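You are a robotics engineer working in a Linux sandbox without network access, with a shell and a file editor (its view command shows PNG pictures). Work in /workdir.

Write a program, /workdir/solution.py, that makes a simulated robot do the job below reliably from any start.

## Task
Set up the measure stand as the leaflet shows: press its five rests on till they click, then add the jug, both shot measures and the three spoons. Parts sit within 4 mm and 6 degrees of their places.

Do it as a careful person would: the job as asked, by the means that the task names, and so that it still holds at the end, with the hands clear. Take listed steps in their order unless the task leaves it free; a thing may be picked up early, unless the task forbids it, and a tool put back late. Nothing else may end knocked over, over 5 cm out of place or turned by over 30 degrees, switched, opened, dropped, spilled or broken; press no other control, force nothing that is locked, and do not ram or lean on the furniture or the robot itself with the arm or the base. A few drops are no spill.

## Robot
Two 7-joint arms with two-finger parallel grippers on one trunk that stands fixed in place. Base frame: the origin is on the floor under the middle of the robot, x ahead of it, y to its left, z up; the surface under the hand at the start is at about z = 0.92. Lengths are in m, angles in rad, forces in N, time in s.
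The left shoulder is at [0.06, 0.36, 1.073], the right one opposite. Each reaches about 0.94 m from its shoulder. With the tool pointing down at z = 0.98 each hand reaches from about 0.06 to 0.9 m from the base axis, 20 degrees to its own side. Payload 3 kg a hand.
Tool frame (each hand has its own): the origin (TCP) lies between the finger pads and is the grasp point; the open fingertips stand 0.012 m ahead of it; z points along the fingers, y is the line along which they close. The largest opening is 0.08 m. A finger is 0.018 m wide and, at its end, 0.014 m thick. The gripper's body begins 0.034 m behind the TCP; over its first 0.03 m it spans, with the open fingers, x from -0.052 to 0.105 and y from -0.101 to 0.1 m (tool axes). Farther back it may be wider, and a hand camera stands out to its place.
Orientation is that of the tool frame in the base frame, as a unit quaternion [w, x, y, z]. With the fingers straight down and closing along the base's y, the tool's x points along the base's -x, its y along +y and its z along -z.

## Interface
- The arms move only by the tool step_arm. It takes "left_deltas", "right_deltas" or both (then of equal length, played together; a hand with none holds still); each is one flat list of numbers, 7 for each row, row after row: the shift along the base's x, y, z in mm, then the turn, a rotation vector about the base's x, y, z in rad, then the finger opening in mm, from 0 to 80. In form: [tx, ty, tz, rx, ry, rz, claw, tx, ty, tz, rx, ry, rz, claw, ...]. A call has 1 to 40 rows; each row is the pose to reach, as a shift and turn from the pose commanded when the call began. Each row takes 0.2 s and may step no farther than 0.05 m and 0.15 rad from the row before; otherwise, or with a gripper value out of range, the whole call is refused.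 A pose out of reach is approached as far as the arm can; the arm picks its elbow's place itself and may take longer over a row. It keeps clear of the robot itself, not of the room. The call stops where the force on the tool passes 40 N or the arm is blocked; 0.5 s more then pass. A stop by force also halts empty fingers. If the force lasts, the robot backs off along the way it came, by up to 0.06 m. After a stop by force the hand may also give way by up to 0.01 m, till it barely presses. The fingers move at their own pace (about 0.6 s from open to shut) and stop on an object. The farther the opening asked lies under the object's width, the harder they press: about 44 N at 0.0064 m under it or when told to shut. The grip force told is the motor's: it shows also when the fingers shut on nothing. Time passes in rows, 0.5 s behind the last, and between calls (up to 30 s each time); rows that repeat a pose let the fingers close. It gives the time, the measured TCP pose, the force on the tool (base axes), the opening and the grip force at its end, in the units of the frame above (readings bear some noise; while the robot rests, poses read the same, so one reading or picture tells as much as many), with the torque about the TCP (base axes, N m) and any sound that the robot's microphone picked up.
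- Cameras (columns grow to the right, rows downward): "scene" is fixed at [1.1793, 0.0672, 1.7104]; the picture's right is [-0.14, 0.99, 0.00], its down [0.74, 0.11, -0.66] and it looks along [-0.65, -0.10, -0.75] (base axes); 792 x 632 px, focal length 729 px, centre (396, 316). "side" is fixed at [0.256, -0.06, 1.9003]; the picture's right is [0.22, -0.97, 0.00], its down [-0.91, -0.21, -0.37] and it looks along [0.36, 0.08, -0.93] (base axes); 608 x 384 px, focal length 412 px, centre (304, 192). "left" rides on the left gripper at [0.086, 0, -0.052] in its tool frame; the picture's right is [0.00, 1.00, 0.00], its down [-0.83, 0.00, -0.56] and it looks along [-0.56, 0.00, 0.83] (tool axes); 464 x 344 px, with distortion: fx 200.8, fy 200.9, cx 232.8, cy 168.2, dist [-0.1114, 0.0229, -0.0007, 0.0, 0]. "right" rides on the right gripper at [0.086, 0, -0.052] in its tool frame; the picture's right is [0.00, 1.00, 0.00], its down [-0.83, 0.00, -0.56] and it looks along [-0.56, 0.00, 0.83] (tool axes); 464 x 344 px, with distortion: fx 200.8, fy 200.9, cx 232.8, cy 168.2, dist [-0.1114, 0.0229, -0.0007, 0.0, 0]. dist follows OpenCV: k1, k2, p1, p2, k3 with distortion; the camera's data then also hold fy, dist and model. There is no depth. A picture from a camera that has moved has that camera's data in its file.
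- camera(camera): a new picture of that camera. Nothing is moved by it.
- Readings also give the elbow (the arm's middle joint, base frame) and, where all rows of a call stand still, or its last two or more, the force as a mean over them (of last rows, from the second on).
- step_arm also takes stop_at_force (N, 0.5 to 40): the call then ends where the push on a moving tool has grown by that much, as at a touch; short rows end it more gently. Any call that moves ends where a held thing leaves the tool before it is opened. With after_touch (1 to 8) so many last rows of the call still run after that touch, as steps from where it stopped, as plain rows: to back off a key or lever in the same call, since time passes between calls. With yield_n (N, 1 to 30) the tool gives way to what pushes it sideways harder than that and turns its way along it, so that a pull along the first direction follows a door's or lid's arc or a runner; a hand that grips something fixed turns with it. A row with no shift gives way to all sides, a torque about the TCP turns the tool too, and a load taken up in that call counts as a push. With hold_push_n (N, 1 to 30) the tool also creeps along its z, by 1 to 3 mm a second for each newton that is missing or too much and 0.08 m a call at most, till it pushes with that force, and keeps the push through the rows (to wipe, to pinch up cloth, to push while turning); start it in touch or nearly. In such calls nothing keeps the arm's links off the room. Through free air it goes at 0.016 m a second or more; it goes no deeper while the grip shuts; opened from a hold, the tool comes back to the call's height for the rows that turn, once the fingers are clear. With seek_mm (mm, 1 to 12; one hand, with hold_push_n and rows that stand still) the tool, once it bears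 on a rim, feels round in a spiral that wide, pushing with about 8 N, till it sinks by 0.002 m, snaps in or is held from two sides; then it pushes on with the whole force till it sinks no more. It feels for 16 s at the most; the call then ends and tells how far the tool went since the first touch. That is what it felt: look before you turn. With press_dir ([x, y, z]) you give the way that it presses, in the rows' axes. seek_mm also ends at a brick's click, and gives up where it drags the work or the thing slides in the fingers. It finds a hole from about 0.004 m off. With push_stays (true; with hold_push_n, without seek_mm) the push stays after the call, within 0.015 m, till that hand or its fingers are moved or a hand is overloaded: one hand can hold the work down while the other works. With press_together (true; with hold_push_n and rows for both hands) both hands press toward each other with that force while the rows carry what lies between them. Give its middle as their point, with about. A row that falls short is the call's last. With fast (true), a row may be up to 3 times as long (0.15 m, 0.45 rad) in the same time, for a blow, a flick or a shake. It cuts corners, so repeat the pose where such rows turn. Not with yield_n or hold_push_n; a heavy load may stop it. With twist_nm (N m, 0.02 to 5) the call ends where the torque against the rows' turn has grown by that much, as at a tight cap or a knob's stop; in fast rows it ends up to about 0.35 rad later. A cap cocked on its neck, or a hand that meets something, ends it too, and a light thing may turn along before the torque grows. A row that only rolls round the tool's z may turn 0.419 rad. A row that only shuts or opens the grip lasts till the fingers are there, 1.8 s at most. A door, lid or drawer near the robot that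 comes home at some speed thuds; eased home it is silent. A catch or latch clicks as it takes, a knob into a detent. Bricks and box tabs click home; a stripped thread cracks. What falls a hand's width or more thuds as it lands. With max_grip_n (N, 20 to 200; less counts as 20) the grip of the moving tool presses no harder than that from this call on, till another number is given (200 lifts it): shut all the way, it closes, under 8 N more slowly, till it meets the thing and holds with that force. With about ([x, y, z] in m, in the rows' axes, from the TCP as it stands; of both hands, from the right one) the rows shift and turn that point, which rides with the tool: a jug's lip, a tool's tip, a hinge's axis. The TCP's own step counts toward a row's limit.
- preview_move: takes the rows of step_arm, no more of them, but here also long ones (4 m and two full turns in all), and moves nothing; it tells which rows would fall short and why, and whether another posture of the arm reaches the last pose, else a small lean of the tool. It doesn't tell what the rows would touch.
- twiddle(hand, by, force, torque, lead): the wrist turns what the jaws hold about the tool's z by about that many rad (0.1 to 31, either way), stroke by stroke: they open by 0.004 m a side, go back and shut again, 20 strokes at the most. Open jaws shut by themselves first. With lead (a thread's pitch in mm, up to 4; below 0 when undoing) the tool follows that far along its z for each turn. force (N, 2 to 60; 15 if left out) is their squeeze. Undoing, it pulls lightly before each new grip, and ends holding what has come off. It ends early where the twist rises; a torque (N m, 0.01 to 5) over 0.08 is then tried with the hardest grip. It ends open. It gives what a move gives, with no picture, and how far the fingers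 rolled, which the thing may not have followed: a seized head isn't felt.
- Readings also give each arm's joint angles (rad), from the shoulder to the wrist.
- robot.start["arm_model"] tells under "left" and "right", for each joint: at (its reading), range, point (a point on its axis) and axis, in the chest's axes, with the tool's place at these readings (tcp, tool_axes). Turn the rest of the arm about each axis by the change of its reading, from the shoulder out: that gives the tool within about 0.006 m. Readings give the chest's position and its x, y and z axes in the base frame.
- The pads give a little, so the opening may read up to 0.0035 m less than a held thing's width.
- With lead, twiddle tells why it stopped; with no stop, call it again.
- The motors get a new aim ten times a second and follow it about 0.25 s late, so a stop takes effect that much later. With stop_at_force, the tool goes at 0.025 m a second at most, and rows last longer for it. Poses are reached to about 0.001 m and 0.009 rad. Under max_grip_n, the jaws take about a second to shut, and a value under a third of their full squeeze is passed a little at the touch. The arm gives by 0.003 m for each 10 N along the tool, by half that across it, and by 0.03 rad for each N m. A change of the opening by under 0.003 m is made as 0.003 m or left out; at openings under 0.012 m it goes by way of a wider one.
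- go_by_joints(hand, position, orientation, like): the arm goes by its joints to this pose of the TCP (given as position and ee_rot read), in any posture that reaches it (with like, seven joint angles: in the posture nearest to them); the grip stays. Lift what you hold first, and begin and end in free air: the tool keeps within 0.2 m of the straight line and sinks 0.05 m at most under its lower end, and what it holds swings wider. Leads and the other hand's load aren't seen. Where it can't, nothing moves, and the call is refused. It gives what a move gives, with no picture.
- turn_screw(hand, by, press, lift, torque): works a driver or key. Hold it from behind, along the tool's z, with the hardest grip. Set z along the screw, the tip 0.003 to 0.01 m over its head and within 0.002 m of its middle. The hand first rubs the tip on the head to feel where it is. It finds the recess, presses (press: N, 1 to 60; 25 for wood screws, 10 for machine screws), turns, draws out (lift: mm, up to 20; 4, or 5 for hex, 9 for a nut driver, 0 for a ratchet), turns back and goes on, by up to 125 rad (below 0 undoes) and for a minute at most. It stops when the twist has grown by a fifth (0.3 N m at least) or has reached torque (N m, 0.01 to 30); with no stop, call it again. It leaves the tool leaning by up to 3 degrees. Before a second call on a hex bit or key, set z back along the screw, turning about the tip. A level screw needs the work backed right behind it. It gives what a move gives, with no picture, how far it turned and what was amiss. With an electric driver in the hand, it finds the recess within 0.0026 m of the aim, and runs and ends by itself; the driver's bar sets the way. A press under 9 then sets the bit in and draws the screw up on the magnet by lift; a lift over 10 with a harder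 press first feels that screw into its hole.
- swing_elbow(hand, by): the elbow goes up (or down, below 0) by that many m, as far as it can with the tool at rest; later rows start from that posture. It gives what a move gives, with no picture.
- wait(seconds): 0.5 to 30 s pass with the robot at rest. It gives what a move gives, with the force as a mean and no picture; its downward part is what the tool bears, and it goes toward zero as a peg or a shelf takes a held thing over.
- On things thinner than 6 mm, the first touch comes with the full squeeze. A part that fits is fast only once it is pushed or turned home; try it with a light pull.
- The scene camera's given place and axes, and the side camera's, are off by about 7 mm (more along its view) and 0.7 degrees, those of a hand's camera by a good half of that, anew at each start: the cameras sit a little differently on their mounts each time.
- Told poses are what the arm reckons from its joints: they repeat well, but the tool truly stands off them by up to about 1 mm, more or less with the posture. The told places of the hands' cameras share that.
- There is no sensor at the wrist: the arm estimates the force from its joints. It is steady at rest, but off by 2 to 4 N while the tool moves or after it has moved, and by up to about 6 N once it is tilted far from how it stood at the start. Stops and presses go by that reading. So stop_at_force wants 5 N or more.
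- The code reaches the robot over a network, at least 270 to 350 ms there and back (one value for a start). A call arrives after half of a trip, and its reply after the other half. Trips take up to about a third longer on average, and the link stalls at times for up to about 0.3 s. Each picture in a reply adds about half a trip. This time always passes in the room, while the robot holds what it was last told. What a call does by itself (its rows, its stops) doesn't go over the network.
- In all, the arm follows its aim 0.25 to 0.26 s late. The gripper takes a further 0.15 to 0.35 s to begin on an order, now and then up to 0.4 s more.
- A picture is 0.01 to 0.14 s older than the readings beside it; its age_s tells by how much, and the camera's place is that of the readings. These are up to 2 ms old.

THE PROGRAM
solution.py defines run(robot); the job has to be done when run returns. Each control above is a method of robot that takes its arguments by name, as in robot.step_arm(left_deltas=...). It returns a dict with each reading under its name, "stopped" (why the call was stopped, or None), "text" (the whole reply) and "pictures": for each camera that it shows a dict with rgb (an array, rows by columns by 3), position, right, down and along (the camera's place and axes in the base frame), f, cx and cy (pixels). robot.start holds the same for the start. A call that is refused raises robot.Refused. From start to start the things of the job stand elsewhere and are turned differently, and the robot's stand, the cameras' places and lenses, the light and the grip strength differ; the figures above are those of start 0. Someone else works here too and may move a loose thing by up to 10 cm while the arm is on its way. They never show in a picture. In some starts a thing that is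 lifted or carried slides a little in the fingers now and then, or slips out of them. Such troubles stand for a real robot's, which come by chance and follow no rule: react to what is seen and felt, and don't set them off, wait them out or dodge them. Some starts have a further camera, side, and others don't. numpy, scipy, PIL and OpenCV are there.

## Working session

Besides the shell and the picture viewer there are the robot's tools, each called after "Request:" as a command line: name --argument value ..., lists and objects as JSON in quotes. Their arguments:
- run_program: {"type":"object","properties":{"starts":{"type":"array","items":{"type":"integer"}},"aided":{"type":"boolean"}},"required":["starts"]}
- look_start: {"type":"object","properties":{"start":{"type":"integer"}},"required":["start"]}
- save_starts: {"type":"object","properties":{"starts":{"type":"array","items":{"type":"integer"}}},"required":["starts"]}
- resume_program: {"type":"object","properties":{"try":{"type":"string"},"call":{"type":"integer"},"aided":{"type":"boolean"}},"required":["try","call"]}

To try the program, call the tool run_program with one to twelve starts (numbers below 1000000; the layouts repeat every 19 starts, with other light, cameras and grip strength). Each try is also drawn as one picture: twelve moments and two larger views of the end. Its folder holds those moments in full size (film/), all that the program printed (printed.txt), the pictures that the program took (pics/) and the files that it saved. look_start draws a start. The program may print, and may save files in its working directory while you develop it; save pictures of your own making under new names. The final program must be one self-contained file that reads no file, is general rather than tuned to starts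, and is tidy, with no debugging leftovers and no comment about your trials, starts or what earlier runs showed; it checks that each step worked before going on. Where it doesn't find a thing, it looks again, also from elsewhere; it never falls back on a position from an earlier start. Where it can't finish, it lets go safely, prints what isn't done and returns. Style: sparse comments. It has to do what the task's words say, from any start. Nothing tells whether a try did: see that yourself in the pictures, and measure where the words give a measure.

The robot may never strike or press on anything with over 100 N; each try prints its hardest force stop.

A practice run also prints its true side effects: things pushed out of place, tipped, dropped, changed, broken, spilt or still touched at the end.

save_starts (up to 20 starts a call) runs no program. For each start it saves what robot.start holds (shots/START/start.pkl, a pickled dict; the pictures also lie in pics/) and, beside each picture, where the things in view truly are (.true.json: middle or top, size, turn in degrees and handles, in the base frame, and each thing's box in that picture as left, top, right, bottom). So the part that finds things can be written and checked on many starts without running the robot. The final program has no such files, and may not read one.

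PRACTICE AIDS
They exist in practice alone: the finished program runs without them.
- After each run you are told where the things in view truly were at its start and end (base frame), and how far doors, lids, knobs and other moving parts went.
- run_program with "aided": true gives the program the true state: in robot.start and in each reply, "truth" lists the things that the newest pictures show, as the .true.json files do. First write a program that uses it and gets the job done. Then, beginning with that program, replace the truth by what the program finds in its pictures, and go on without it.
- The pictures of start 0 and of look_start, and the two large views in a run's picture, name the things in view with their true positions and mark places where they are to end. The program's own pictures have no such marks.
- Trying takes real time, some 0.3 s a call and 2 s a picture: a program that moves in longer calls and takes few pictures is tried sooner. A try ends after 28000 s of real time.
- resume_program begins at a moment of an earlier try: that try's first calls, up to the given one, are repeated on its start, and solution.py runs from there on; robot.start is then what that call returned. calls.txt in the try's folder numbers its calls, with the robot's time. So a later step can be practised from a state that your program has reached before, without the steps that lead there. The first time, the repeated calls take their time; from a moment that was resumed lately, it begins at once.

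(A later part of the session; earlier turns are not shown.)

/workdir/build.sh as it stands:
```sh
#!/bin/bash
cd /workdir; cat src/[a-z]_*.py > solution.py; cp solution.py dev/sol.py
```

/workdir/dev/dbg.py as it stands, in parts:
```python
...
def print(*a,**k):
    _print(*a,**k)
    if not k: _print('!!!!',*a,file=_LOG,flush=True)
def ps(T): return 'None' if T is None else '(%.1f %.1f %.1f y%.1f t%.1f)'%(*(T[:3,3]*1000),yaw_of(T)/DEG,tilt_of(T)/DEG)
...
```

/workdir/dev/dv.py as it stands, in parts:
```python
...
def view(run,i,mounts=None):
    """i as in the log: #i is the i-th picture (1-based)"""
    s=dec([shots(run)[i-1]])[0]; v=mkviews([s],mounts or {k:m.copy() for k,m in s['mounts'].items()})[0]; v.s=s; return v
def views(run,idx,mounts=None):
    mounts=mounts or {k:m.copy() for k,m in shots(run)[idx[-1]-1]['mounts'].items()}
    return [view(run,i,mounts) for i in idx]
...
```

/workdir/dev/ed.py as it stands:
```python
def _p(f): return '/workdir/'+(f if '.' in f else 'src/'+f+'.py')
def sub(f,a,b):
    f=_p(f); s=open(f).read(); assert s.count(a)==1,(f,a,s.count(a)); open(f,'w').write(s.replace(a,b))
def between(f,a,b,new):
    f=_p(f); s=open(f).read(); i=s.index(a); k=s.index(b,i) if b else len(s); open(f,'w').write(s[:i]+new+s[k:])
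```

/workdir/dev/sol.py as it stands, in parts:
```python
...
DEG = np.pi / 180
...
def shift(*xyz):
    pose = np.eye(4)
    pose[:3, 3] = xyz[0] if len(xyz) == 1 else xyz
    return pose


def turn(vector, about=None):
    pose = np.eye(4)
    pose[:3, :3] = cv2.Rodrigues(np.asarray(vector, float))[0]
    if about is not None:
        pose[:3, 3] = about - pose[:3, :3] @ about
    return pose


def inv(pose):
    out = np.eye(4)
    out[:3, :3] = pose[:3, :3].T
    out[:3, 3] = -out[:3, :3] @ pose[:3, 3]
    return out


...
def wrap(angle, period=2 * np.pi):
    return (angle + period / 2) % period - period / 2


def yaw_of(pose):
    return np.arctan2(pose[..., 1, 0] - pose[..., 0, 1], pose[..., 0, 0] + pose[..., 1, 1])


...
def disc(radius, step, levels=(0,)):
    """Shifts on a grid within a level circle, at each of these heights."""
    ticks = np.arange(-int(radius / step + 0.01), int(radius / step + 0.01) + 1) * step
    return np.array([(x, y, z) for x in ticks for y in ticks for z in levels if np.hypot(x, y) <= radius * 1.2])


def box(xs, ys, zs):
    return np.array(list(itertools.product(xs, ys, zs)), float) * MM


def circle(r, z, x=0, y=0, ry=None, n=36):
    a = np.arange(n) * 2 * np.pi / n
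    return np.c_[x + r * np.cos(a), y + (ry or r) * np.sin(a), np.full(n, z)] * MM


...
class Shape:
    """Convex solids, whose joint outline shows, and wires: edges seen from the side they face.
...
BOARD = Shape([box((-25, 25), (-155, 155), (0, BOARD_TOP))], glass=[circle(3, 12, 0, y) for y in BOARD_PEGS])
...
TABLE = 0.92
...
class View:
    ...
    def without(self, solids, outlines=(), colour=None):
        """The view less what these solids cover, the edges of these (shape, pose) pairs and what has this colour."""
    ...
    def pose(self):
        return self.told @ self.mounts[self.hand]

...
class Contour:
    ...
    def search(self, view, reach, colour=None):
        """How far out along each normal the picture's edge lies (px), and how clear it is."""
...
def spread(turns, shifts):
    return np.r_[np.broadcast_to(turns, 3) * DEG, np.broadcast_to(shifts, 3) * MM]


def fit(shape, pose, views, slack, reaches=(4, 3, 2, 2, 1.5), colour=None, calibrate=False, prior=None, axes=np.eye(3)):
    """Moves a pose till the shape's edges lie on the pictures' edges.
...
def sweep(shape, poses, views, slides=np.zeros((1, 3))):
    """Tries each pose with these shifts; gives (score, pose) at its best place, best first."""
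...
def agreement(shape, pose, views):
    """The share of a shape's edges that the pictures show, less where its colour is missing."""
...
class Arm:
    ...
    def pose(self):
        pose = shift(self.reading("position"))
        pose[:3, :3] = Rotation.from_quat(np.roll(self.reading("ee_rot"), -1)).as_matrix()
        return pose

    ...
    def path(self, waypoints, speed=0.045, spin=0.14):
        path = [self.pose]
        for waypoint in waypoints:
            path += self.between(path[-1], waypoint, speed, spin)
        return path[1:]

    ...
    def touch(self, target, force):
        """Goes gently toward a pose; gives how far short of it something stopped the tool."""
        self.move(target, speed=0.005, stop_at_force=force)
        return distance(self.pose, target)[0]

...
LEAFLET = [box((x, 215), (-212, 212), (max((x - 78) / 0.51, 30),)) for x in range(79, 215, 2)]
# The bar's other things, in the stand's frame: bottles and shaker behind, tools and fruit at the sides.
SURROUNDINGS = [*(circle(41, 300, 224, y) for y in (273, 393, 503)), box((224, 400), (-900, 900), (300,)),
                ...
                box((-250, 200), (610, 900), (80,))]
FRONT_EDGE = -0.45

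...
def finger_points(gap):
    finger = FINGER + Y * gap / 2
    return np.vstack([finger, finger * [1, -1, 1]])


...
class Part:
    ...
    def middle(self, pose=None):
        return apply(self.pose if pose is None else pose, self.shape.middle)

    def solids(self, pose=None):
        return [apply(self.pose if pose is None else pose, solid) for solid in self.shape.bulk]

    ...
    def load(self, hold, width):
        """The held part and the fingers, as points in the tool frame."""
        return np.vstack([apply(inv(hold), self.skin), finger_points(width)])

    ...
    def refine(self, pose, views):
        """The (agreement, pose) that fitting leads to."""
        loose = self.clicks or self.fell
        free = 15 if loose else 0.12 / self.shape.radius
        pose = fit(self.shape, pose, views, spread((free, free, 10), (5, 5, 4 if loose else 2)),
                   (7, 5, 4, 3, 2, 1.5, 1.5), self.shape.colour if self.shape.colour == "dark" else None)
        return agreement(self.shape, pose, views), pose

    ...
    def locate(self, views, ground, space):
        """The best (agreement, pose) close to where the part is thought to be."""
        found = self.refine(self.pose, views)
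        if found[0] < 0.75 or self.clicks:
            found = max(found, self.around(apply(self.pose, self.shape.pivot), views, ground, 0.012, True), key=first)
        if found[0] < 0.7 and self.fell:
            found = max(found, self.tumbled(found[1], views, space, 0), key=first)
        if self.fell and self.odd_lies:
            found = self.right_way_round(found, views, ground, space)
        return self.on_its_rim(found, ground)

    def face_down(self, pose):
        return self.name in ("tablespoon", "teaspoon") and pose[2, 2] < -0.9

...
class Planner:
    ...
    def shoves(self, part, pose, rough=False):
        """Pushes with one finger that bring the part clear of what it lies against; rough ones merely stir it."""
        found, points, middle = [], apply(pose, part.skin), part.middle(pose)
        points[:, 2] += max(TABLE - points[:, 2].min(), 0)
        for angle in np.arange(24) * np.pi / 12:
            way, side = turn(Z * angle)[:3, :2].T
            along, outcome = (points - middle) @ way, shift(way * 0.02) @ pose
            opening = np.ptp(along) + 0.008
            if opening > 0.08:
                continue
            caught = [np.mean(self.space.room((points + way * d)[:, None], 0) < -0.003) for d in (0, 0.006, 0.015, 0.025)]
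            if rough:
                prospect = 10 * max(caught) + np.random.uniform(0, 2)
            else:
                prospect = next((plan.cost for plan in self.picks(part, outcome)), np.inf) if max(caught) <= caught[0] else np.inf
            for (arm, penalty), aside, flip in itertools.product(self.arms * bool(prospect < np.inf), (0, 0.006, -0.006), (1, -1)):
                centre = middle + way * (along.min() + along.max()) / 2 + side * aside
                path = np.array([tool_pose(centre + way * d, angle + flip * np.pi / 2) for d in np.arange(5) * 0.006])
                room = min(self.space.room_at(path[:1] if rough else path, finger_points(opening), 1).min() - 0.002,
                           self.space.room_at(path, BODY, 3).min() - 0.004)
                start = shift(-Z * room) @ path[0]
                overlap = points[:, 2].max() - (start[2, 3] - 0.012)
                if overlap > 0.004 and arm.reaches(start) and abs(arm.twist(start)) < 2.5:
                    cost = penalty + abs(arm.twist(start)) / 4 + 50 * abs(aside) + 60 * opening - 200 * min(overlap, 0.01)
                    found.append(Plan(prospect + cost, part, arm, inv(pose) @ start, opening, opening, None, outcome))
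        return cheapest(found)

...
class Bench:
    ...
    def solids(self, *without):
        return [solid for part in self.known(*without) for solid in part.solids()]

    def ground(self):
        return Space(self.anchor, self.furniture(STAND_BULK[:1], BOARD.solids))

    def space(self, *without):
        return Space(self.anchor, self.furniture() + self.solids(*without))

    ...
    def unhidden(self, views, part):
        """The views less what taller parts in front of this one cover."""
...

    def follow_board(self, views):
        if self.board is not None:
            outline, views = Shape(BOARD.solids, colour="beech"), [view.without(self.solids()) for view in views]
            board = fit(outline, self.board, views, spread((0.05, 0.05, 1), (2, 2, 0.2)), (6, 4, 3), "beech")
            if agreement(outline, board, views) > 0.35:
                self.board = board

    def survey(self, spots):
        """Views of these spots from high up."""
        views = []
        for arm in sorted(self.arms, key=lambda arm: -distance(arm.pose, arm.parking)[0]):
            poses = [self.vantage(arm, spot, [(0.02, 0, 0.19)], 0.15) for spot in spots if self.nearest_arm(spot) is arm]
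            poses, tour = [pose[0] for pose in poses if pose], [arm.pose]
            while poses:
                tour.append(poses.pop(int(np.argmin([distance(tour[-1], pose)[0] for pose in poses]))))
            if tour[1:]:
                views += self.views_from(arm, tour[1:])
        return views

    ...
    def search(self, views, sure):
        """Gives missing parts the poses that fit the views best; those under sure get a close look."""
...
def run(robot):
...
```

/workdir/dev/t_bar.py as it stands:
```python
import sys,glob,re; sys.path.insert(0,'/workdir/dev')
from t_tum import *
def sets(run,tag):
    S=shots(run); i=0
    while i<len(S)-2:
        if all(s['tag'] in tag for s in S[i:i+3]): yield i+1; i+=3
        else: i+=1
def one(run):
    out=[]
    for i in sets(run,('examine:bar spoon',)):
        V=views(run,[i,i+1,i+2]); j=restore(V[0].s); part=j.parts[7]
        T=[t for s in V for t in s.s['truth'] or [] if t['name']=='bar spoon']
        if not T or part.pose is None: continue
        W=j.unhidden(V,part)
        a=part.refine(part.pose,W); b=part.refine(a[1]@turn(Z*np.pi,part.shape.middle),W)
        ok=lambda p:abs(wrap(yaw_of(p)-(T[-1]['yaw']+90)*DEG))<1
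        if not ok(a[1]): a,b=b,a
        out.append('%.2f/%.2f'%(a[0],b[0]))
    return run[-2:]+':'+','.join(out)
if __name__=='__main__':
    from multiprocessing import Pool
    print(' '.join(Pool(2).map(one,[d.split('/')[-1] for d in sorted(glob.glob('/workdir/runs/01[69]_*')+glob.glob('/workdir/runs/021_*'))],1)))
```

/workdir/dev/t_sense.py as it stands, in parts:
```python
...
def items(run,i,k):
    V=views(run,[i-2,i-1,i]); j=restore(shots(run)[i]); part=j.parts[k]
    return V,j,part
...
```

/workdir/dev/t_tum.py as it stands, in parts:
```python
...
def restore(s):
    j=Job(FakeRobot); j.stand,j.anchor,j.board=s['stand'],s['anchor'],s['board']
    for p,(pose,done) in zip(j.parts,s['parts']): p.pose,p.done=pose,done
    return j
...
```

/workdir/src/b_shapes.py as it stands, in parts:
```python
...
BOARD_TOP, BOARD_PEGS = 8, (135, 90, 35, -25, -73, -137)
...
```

View /workdir/v/a.png

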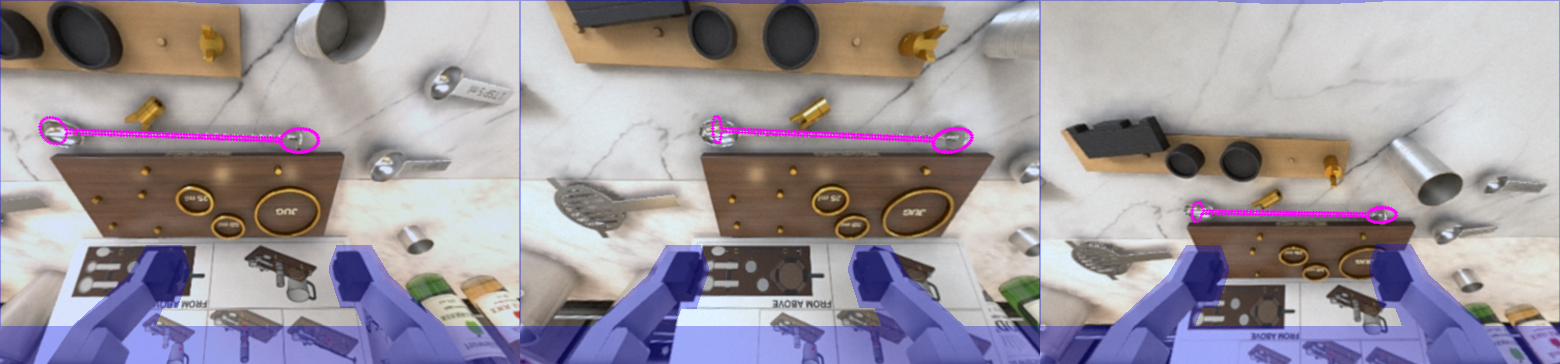

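```bash
cd /workdir && sed -n 42,67p src/d_find.py; sed -n 89,122p src/d_find.py; grep -n "def handle_rest_shape" -A12 src/b_shapes.py; sed -n 1,58p src/b_shapes.py
```

```text
def sweep(shape, poses, views, slides=np.zeros((1, 3))):
    """Tries each pose with these shifts; gives (score, pose) at its best place, best first."""
    ranked = []
    for pose in poses:
        total, count = np.zeros(len(slides)), np.full(len(slides), 10.0)
        for view in views:
            contour = Contour(shape, pose, view, 4.0, masked=False)
            if shape.colour:
                contour.keep(contour.signs != 0)
            if len(contour.uv) < 4:
                continue
            seen = contour.seen.astype(np.float32) + (slides @ view.pose[:3, :3]).astype(np.float32)[:, None]
            uv = FOCAL * seen[..., :2] / np.maximum(seen[..., 2:], 0.005) + MIDDLE.astype(np.float32)
            field = cv2.remap(view.slope(shape.colour), uv, None, cv2.INTER_NEAREST)
            nx, ny = contour.normal.T.astype(np.float32)
            if shape.colour:
                value = np.clip(-(field[..., 0] * nx + field[..., 1] * ny) * contour.signs, -1, 0.8)
            else:
                value = field[..., 0] * (nx * nx - ny * ny) + field[..., 1] * (2 * nx * ny)
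            total += value.sum(1)
            count += (field[..., 2].sum(1) + len(nx)) / 2
        best = np.argmax(total / count)
        ranked.append((total[best] / count[best], shift(slides[best]) @ pose))
    return sorted(ranked, key=first, reverse=True)


def find_slab(shape, colour, views):
    """A long board lying on the table, roughly crosswise."""
    size = np.ptp(shape.solids[0], axis=0)
    score = cv2.blur(colour_map(views, colour, TABLE + 0.01), (int(size[1] / CELL), int(size[0] / CELL)))
    outline, best = Shape(shape.solids, colour=colour), (0, None)
    for seed in peaks(score, 0.08, 0.25, 2):
        poses = [shift(seed) @ turn(Z * yaw * DEG) for yaw in range(-40, 41, 2)]
        best = max(best, sweep(outline, poses, views, disc(0.04, 0.004))[0], key=first)
    if best[0] < 0.2:
        return None
    slack = spread((0.05, 0.05, 3), (8, 8, 0.2))
    pose = fit(outline, best[1], views, slack, (8, 6, 4), colour)
    pose = sweep(outline, [pose @ shift(Y * along) for along in np.arange(-0.06, 0.06, 0.003)], views)[0][1]
    return fit(outline, pose, views, slack, (6, 4, 3), colour)


def fit_stand(views, calibrate):
    """Finds the stand in one hand's views; with calibrate also how that hand's camera sits on its mount."""
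    mounts, hand = views[0].mounts, views[0].hand
    guesses = [pose for pose in (find_slab(STAND, "walnut", [view]) for view in views) if pose is not None]
    prior = nudge(guesses[0], np.median([offset(guesses[0], guess) for guess in guesses], 0))
    prior[2, 3] = TABLE
    slab, slack, found = Shape(STAND.solids), spread((0.05, 0.05, 3), (10, 10, 0.7)), []
    stages = ((slab, "walnut", (16, 12, 8, 6, 4)), (slab, "dark", (8, 6, 4)), (STAND, "dark", (6, 5, 4, 3, 2, 2)))
    for mount in [shift(Z * depth * MM) for depth in (0, -8, 8)] if calibrate else [mounts[hand]]:
        mounts[hand], stand = mount, prior
        for shape, colour, reaches in stages:
            stand = fit(shape, stand, views, slack, reaches, colour, calibrate, prior)
        found.append((agreement(STAND, stand, views), stand, mounts[hand]))
    _, stand, mounts[hand] = max(found, key=first)
    stand = fit(STAND, stand, views, slack, (4, 3, 3, 2, 2, 2, 1.5, 1.5), "dark", calibrate, prior)
    return agreement(STAND, stand, views), stand
76:def handle_rest_shape():
77-    blocks = (((-41.8, 41.8), 27.3), ((-14, 14), 33.9), ((33.2, 41.8), 33.9), ((-41.8, -33.2), 33.9))
78-    return Shape([box(xs, (-7, 7), (0, top)) for xs, top in blocks], colour="black")
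79-
80-
81-def cup_shape(radius, height):
82-    return Shape([lathe([(radius, 0), (radius, height)])], [loop(circle(radius - 3.1, height))], "black")
83-
84-
85-def measure_shape(height):
86-    return Shape([lathe([(18.35, 0), (18.35, height)])], [loop(circle(17.9, height))])
87-
88-
# ---------------------------------------------------------------- shapes (sizes in mm)

class Shape:
    """Convex solids, whose joint outline shows, and wires: edges seen from the side they face.

    An edge's sign is 1 where the shape's colour lies inside it, -1 where outside, 0 if unknown.
    """

    def __init__(self, solids, wires=(), colour=None, glass=()):
        self.solids, self.wires, self.colour = solids, wires, colour
        self.bulk = [*solids, *glass]
        self.corners = np.vstack(self.bulk)
        self.middle = (self.corners.min(0) + self.corners.max(0)) / 2
        self.pivot = wires[0][0][1:].mean(0) if wires else self.middle
        self.radius = np.linalg.norm(self.corners - self.middle, axis=1).max()

    def edges(self, relative, spacing):
        """Points, tangents and signs along the edges that a camera sees."""
        def flatten(points):
            seen = apply(relative, points)
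            return seen[:, :2] / np.maximum(seen[:, 2:], 0.005)

        def walk(path):
            length = np.r_[0, np.cumsum(np.linalg.norm(np.diff(np.clip(flatten(path), -3, 3), axis=0), axis=1))]
            at = np.arange(min(spacing, length[-1]) / 2, length[-1], spacing)
            i = np.clip(np.searchsorted(length, at) - 1, 0, len(path) - 2)
            share = (at - length[i]) / np.maximum(length[i + 1] - length[i], 1e-9)
            return path[i] + share[:, None] * (path[i + 1] - path[i]), path[i + 1] - path[i]

        hulls, found = [], []
        for solid in self.solids:
            flat = flatten(solid)
            ring = cv2.convexHull(flat.astype(np.float32), returnPoints=False)[:, 0]
            ring = np.r_[ring, ring[0]]
            outward = unit(np.diff(flat[ring], axis=0))[:, ::-1] * [1, -1]
            hulls.append((outward, (outward * flat[ring[:-1]]).sum(1)))
            found.append(walk(solid[ring]))
        owner = np.concatenate([np.full(len(p), i) for i, (p, _) in enumerate(found)])
        points, tangents = (np.vstack(a) for a in zip(*found))
        if len(hulls) > 1:
            normals = unit(flatten(points + 1e-3 * tangents) - flatten(points))[:, ::-1] * [1, -1]
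            beside = flatten(points) + normals * 0.8 / FOCAL
            free = np.ones(len(points), bool)
            for i, (outward, limit) in enumerate(hulls):
                free &= (owner == i) | ((beside @ outward.T - limit).max(1) > 0)
            points, tangents = points[free], tangents[free]
        signs = np.ones(len(points))
        eye = inv(relative)[:3, 3]
        for wire, facing, sign in self.wires:
            if unit(eye - wire.mean(0)) @ facing > 0.15:
                more = walk(wire)
                points, tangents = np.vstack([points, more[0]]), np.vstack([tangents, more[1]])
                signs = np.r_[signs, np.full(len(more[0]), sign)]
        return points, tangents, signs


def loop(points, facing=Z, sign=0):
    return np.vstack([points[::-1], points[-1:]]), facing, sign
```

```bash
cd /workdir && export OMP_NUM_THREADS=1; cat > dev/t_board.py <<'EOF'
import sys,glob,re; sys.path.insert(0,'/workdir/dev')
from t_bar import *
def one(run):
    out=[]; rng=np.random.default_rng(0)
    for i in list(sets(run,('examine:fork rest','examine:handle rest','examine:small cup','examine:large cup')))[::3][:4]:
        V=views(run,[i,i+1,i+2]); j=restore(V[0].s)
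        T=[t for s in V for t in s.s['truth'] or [] if 'board' in t['name']]
        if not T or j.board is None: continue
        t=T[-1]; true=shift(*t['centre'][:2],TABLE)@turn(Z*(t['yaw']+90)*DEG)
        near=min(np.linalg.norm((p.middle()-true[:3,3])[:2]*[1,.3]) for p in j.parts if p.pose is not None and 'examine:'+p.name==V[0].s['tag'])
        if near>0.08: continue
        W=[v.without(j.solids()) for v in V]; outline=Shape(BOARD.solids,colour='beech')
        def e(b): d=inv(true)@b; return [d[0,3]*1000,d[1,3]*1000,yaw_of(d)/DEG]
        row=[e(fit(outline,j.board,W,spread((0.05,0.05,1),(2,2,0.2)),(6,4,3),'beech'))]
        b=j.board@shift(*rng.uniform(-.012,.012,2),0)@turn(Z*rng.uniform(-4,4)*DEG); b[2,3]=j.stand[2,3]
        s=sweep(outline,[b@turn(Z*y*DEG) for y in range(-6,7,2)],W,disc(0.021,0.003))[0][1]
        sl=spread((0.01,0.01,1.5),(3,3,0.01))
        b1=fit(outline,s,W,sl,(6,4,3),'beech'); row.append(e(b1))
        row.append(e(fit(Shape(BOARD.solids),b1,W,sl,(3,2,1.5))))
        row.append(e(fit(outline,b1,W,sl,(4,3,2),'dark')))
        top=Shape([box((-25,25),(-155,155),(7.9,8))],colour='beech')
        row.append(e(fit(top,b1,W,sl,(4,3,2),'beech')))
        row.append(e(fit(top,b1,W,sl,(4,3,2))))
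        out.append(row)
    return out
if __name__=='__main__':
    from multiprocessing import Pool
    R=np.array(sum(Pool(2).map(one,[d.split('/')[-1] for d in sorted(glob.glob('/workdir/runs/019_*')+glob.glob('/workdir/runs/021_*'))],1),[]))
    print(len(R)); print('median',np.median(R,0).round(1).tolist()); print('p90',np.percentile(np.abs(R),90,0).round(1).tolist()); print('max',np.abs(R).max(0).round(1).tolist())
EOF
timeout 550 python3 dev/t_board.py
```

```text
62
median [[1.4, -0.1, 0.1], [1.2, -0.2, 0.1], [1.2, -0.1, 0.1], [1.2, 0.1, 0.1], [-0.4, -0.1, 0.1], [0.3, -0.0, 0.1]]
p90 [[3.4, 1.7, 0.5], [3.1, 2.4, 0.7], [2.8, 2.2, 0.7], [3.0, 2.2, 0.7], [1.4, 2.6, 0.5], [1.8, 2.1, 0.7]]
max [[6.2, 15.9, 0.9], [5.9, 28.8, 2.0], [6.4, 29.0, 2.3], [5.4, 29.2, 2.8], [2.5, 28.9, 0.9], [3.7, 28.7, 1.3]]
```

```bash
cd /workdir && export OMP_NUM_THREADS=1; cat > /tmp/e1.py <<'EOF'
import sys; sys.path.insert(0,'/workdir/dev')
from ed import *
between('i_bench','    def follow_board(','    def survey(','''    def follow_board(self, views):
        """Refits the parts board, which slides at a touch."""
        if self.board is not None:
            views, board = [view.without(self.solids()) for view in views], self.board.copy()
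            board[2, 3] = self.stand[2, 3]
            slides = np.outer(np.arange(-0.021, 0.022, 0.003), board[:3, 0])
            board = sweep(BOARD_FACE, [board @ turn(Z * yaw * DEG) for yaw in range(-6, 7, 2)], views, slides)[0][1]
            board = fit(BOARD_FACE, board, views, spread((0.01, 0.01, 1.5), (3, 3, 0.01)), (6, 4, 3, 2), "beech")
            if agreement(BOARD_FACE, board, views) > 0.35:
                self.board = board

''')
s=open('/workdir/src/b_shapes.py').read().rstrip('\n')
open('/workdir/src/b_shapes.py','w').write(s+'''
BOARD_FACE = Shape([box((-25, 25), (-155, 155), (BOARD_TOP - 0.1, BOARD_TOP))], colour="beech")


''')
between('f_space',"# The bar's other things",'FRONT_EDGE','''# The bar's other things, in the stand's frame: bottles, shaker and ice behind, tools and a glass to the right,
# fruit and a press to the left. The ends of the counter are out of bounds.
FAR = 1200
SURROUNDINGS = [*(circle(41, 300, 224, y) for y in (273, 393, 503)), box((224, 500), (-FAR, FAR), (300,)),
                box((170, 224), (590, FAR), (300,)), box((148, 224), (-FAR, -212), (200,)),
                box((60, 224), (-FAR, -440), (150,)), box((-60, 150), (-FAR, -203), (16,)),
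                box((-152, 0), (-FAR, -323), (24,)), box((-100, 100), (-FAR, -580), (135,)),
                box((-700, 0), (-FAR, -650), (80,)), box((-250, 200), (610, FAR), (80,)),
                box((-700, 0), (700, FAR), (80,)), box((-700, 224), (860, FAR), (400,))]
''')
sub('g_parts','''        found = self.refine(self.pose, views)
        if found[0] < 0.75 or self.clicks:''','''        found = self.refine(self.pose, views)
        if self.axis is Y:
            found = self.end_for_end(found, views)
        if found[0] < 0.75 or self.clicks:''')
sub('g_parts','''    def face_down(self, pose):''','''    def end_for_end(self, found, views):
        """A rod fits nearly as well reversed or shifted along itself."""
        twins = [found[1], found[1] @ turn(Z * np.pi, self.shape.middle)]
        starts = sweep(self.shape, twins, views, np.outer(np.arange(-0.03, 0.031, 0.003), found[1][:3, 1]))
        return max(found, *(self.refine(pose, views) for _, pose in starts), key=first)

    def face_down(self, pose):''')
sub('h_plan','finger_points(opening), 1).min() - 0.002,','finger_points(opening), 1).min() - 0.003,')
EOF
python3 /tmp/e1.py && ./build.sh && tail -5 src/b_shapes.py | cut -c1-100 && cat > /tmp/t5.py <<'EOF'
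import sys,glob,re; sys.path.insert(0,'/workdir/dev')
from t_bar import *
def board(run):
    out=[]; rng=np.random.default_rng(0)
    for i in list(sets(run,('examine:fork rest','examine:handle rest','examine:small cup','examine:large cup')))[::2][:6]:
        V=views(run,[i,i+1,i+2]); j=restore(V[0].s)
        T=[t for s in V for t in s.s['truth'] or [] if 'board' in t['name']]
        if not T or j.board is None: continue
        t=T[-1]; true=shift(*t['centre'][:2],TABLE)@turn(Z*(t['yaw']+90)*DEG)
        j.board=j.board@shift(rng.uniform(-.012,.012),rng.uniform(-.003,.003),0)@turn(Z*rng.uniform(-4,4)*DEG); b=j.board
        j.follow_board(V); d=inv(true)@j.board
        out.append([d[0,3]*1000,d[1,3]*1000,yaw_of(d)/DEG,j.board is not b])
    return out
def bar(run):
    out=[]
    for i in sets(run,('examine:bar spoon',)):
        V=views(run,[i,i+1,i+2]); j=restore(V[0].s); part=j.parts[7]
        T=[t for s in V for t in s.s['truth'] or [] if t['name']=='bar spoon']
        if not T or part.pose is None: continue
        if not run.endswith('94'): part.pose=part.pose@shift(Y*0.02)@turn(Z*np.pi)
        sc,p=part.locate(j.unhidden(V,part),j.ground(),j.space(part))
        out.append('%.2f%s'%(sc,'' if abs(wrap(yaw_of(p)-(T[-1]['yaw']+90)*DEG))<1 and np.linalg.norm(part.middle(p)-T[-1]['centre'])<.006 else 'BAD'))
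    return run[-2:]+':'+','.join(out)
from multiprocessing import Pool
RUNS=[d.split('/')[-1] for d in sorted(glob.glob('/workdir/runs/019_*')+glob.glob('/workdir/runs/021_*'))]
R=np.array(sum(Pool(2).map(board,RUNS,1),[])); ok=R[:,3]>0
print(len(R),ok.sum(),np.median(R[ok],0).round(1),np.percentile(np.abs(R[ok]),90,0).round(1),np.abs(R[ok]).max(0).round(1))
print(' '.join(Pool(2).map(bar,RUNS,1)))
EOF
timeout 570 python3 /tmp/t5.py
```

```text
BOARD_TOP, BOARD_PEGS = 8, (135, 90, 35, -25, -73, -137)
BOARD = Shape([box((-25, 25), (-155, 155), (0, BOARD_TOP))], glass=[circle(3, 12, 0, y) for y in BOA
BOARD_FACE = Shape([box((-25, 25), (-155, 155), (BOARD_TOP - 0.1, BOARD_TOP))], colour="beech")


105 96 [-1.1  0.3  0.1  1. ] [3.5 2.1 0.5 1. ] [ 5.4 20.   1.9  1. ]
80:0.72,0.73 81:0.55,0.73 82:0.71,0.79 83: 84:0.60,0.73 85:0.70,0.74BAD 86: 87:0.66,0.72,0.76 88: 89: 00: 01:0.71,0.75 90:0.45,0.59 91: 92: 93: 94:0.65,0.67,0.58,0.77 95:0.68,0.76 96:0.55,0.52,0.68 97: 98:0.60,0.56,0.74 99:
```

```bash
cd /workdir && export OMP_NUM_THREADS=1; grep "bar spoon" runs/019_start85/log.txt | cut -c1-150; cat > /tmp/t6.py <<'EOF'
import sys,glob,re; sys.path.insert(0,'/workdir/dev')
from t_bar import *
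run='019_start85'
i=list(sets(run,('examine:bar spoon',)))[-1]
V=views(run,[i,i+1,i+2]); j=restore(V[0].s); part=j.parts[7]; p0=part.pose
T=[t for s in V for t in s.s['truth'] or [] if t['name']=='bar spoon']
for start in (p0,p0@shift(Y*0.02)@turn(Z*np.pi)):
    part.pose=start
    sc,p=part.locate(j.unhidden(V,part),j.ground(),j.space(part)); print(sc,ps(inv(j.stand)@p),(part.middle(p)-T[-1]['centre'])*1000)
EOF
python3 /tmp/t6.py
```

```text
2015 examine bar spoon l #229 0.69 (-108.0 13.2 11.2 y0.3 t1.0) err[0, 1, -2] ty-89.0 tt0 
2015 FINAL bar spoon l c1.1 (-108.1 18.2 16.2 y-89.7 t1.0) -> (-52.0 4.0 45.1 y-90.0 t0.0) w4/18 r0
2057 examine bar spoon l #234 0.80 (-53.3 -3.3 41.3 y-0.3 t0.1) err[0, 1, 0] ty-90.0 tt1 astray 2.8 0.3
0.7995582948654275 [-53.3  -3.4  41.3] yaw 0.0 tilt 0.1 [-0.39526789  0.67279885 -0.34160628]
0.7367651321867063 [-53.2   3.8  41.2] yaw 0.1 tilt 0.2 [-0.38756338  7.8729484  -0.41977745]
```

```bash
cd /workdir && export OMP_NUM_THREADS=1; cat > dev/fin.py <<'EOF'
import glob,re,collections,sys,numpy as np
D=collections.defaultdict(list)
for f in sorted(sum((glob.glob('/workdir/runs/%s*/log.txt'%r) for r in sys.argv[1:]),[])):
    last={}
    for l in open(f):
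        m=re.search(r'examine (.*) [lr] #\d+ (\S+) \((\S+) (\S+) (\S+) y(\S+) t(\S+)\) err\[(.*?)\].* tt(\d+) astray (\S+) (\S+)',l)
        if m and float(m[10])<3.5 and float(m[11])<5: last[m[1]]=[float(m[k]) for k in (3,4,5,6,7,10,11,9)]+eval('['+m[8]+']')
    for k,v in last.items(): D[k].append(v)
np.set_printoptions(linewidth=200,suppress=True)
for k,v in D.items():
    v=np.array(v); print(k,len(v),'x y z yaw tilt astray ang tt err'); print('  ',v.mean(0).round(1)); print('  ',v.std(0).round(1))
EOF
python3 dev/fin.py 016 019 021; python3 - <<'EOF'
import json
d=json.load(open('/workdir/shots/0/pics/000_scene.true.json')) if __import__('os').path.exists('/workdir/shots/0/pics/000_scene.true.json') else None
print(type(d), list(d.keys()) if isinstance(d,dict) else d and d[0].keys())
EOF
```

```text
tablespoon 24 x y z yaw tilt astray ang tt err
   [  36.8 -134.8   23.7   -0.6    1.     1.2    1.2    0.    -0.2    0.    -0.6]
   [1.  1.  0.2 0.5 0.5 0.6 0.5 0.  0.7 0.7 0.6]
teaspoon 23 x y z yaw tilt astray ang tt err
   [  -9.9 -134.6   30.9   -0.3    1.5    1.     1.6    0.    -0.2    0.1   -0. ]
   [0.8 0.6 0.4 0.6 0.5 0.5 0.5 0.  0.7 0.9 0.4]
bar spoon 22 x y z yaw tilt astray ang tt err
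   [-52.7  -1.5  40.9  -0.2   0.3   1.1   0.5   1.9  -0.1  -0.7  -2.7]
   [0.6 0.7 0.4 0.2 0.2 0.7 0.2 1.3 0.8 4.5 0.8]
single measure 23 x y z yaw tilt astray ang tt err
   [ -8.  -11.8  15.2   0.7   0.6   1.    0.6   0.    0.    0.3   1.2]
   [ 0.5  0.6  0.3 24.9  0.5  0.2  0.5  0.   0.9  0.8  0.8]
double measure 22 x y z yaw tilt astray ang tt err
   [39.5 25.1 14.2  7.5  0.6  0.9  0.6  0.  -0.1  0.  -0.4]
   [ 0.6  0.6  0.2 76.2  0.2  0.4  0.2  0.   0.7  0.9  0.5]
jug 19 x y z yaw tilt astray ang tt err
   [ 16.6 104.9  13.7   0.5   0.6   1.5   1.3   0.    0.2  -6.7  -0.1]
   [1.4 1.  0.5 1.5 0.2 0.7 1.  0.  0.9 0.8 0.6]
fork rest 1 x y z yaw tilt astray ang tt err
   [-52.1  90.2  14.7   4.    0.2   0.4   4.    0.    0.    0.   -1. ]
   [0. 0. 0. 0. 0. 0. 0. 0. 0. 0. 0.]
<class 'dict'> ['time_s', 'things']
```

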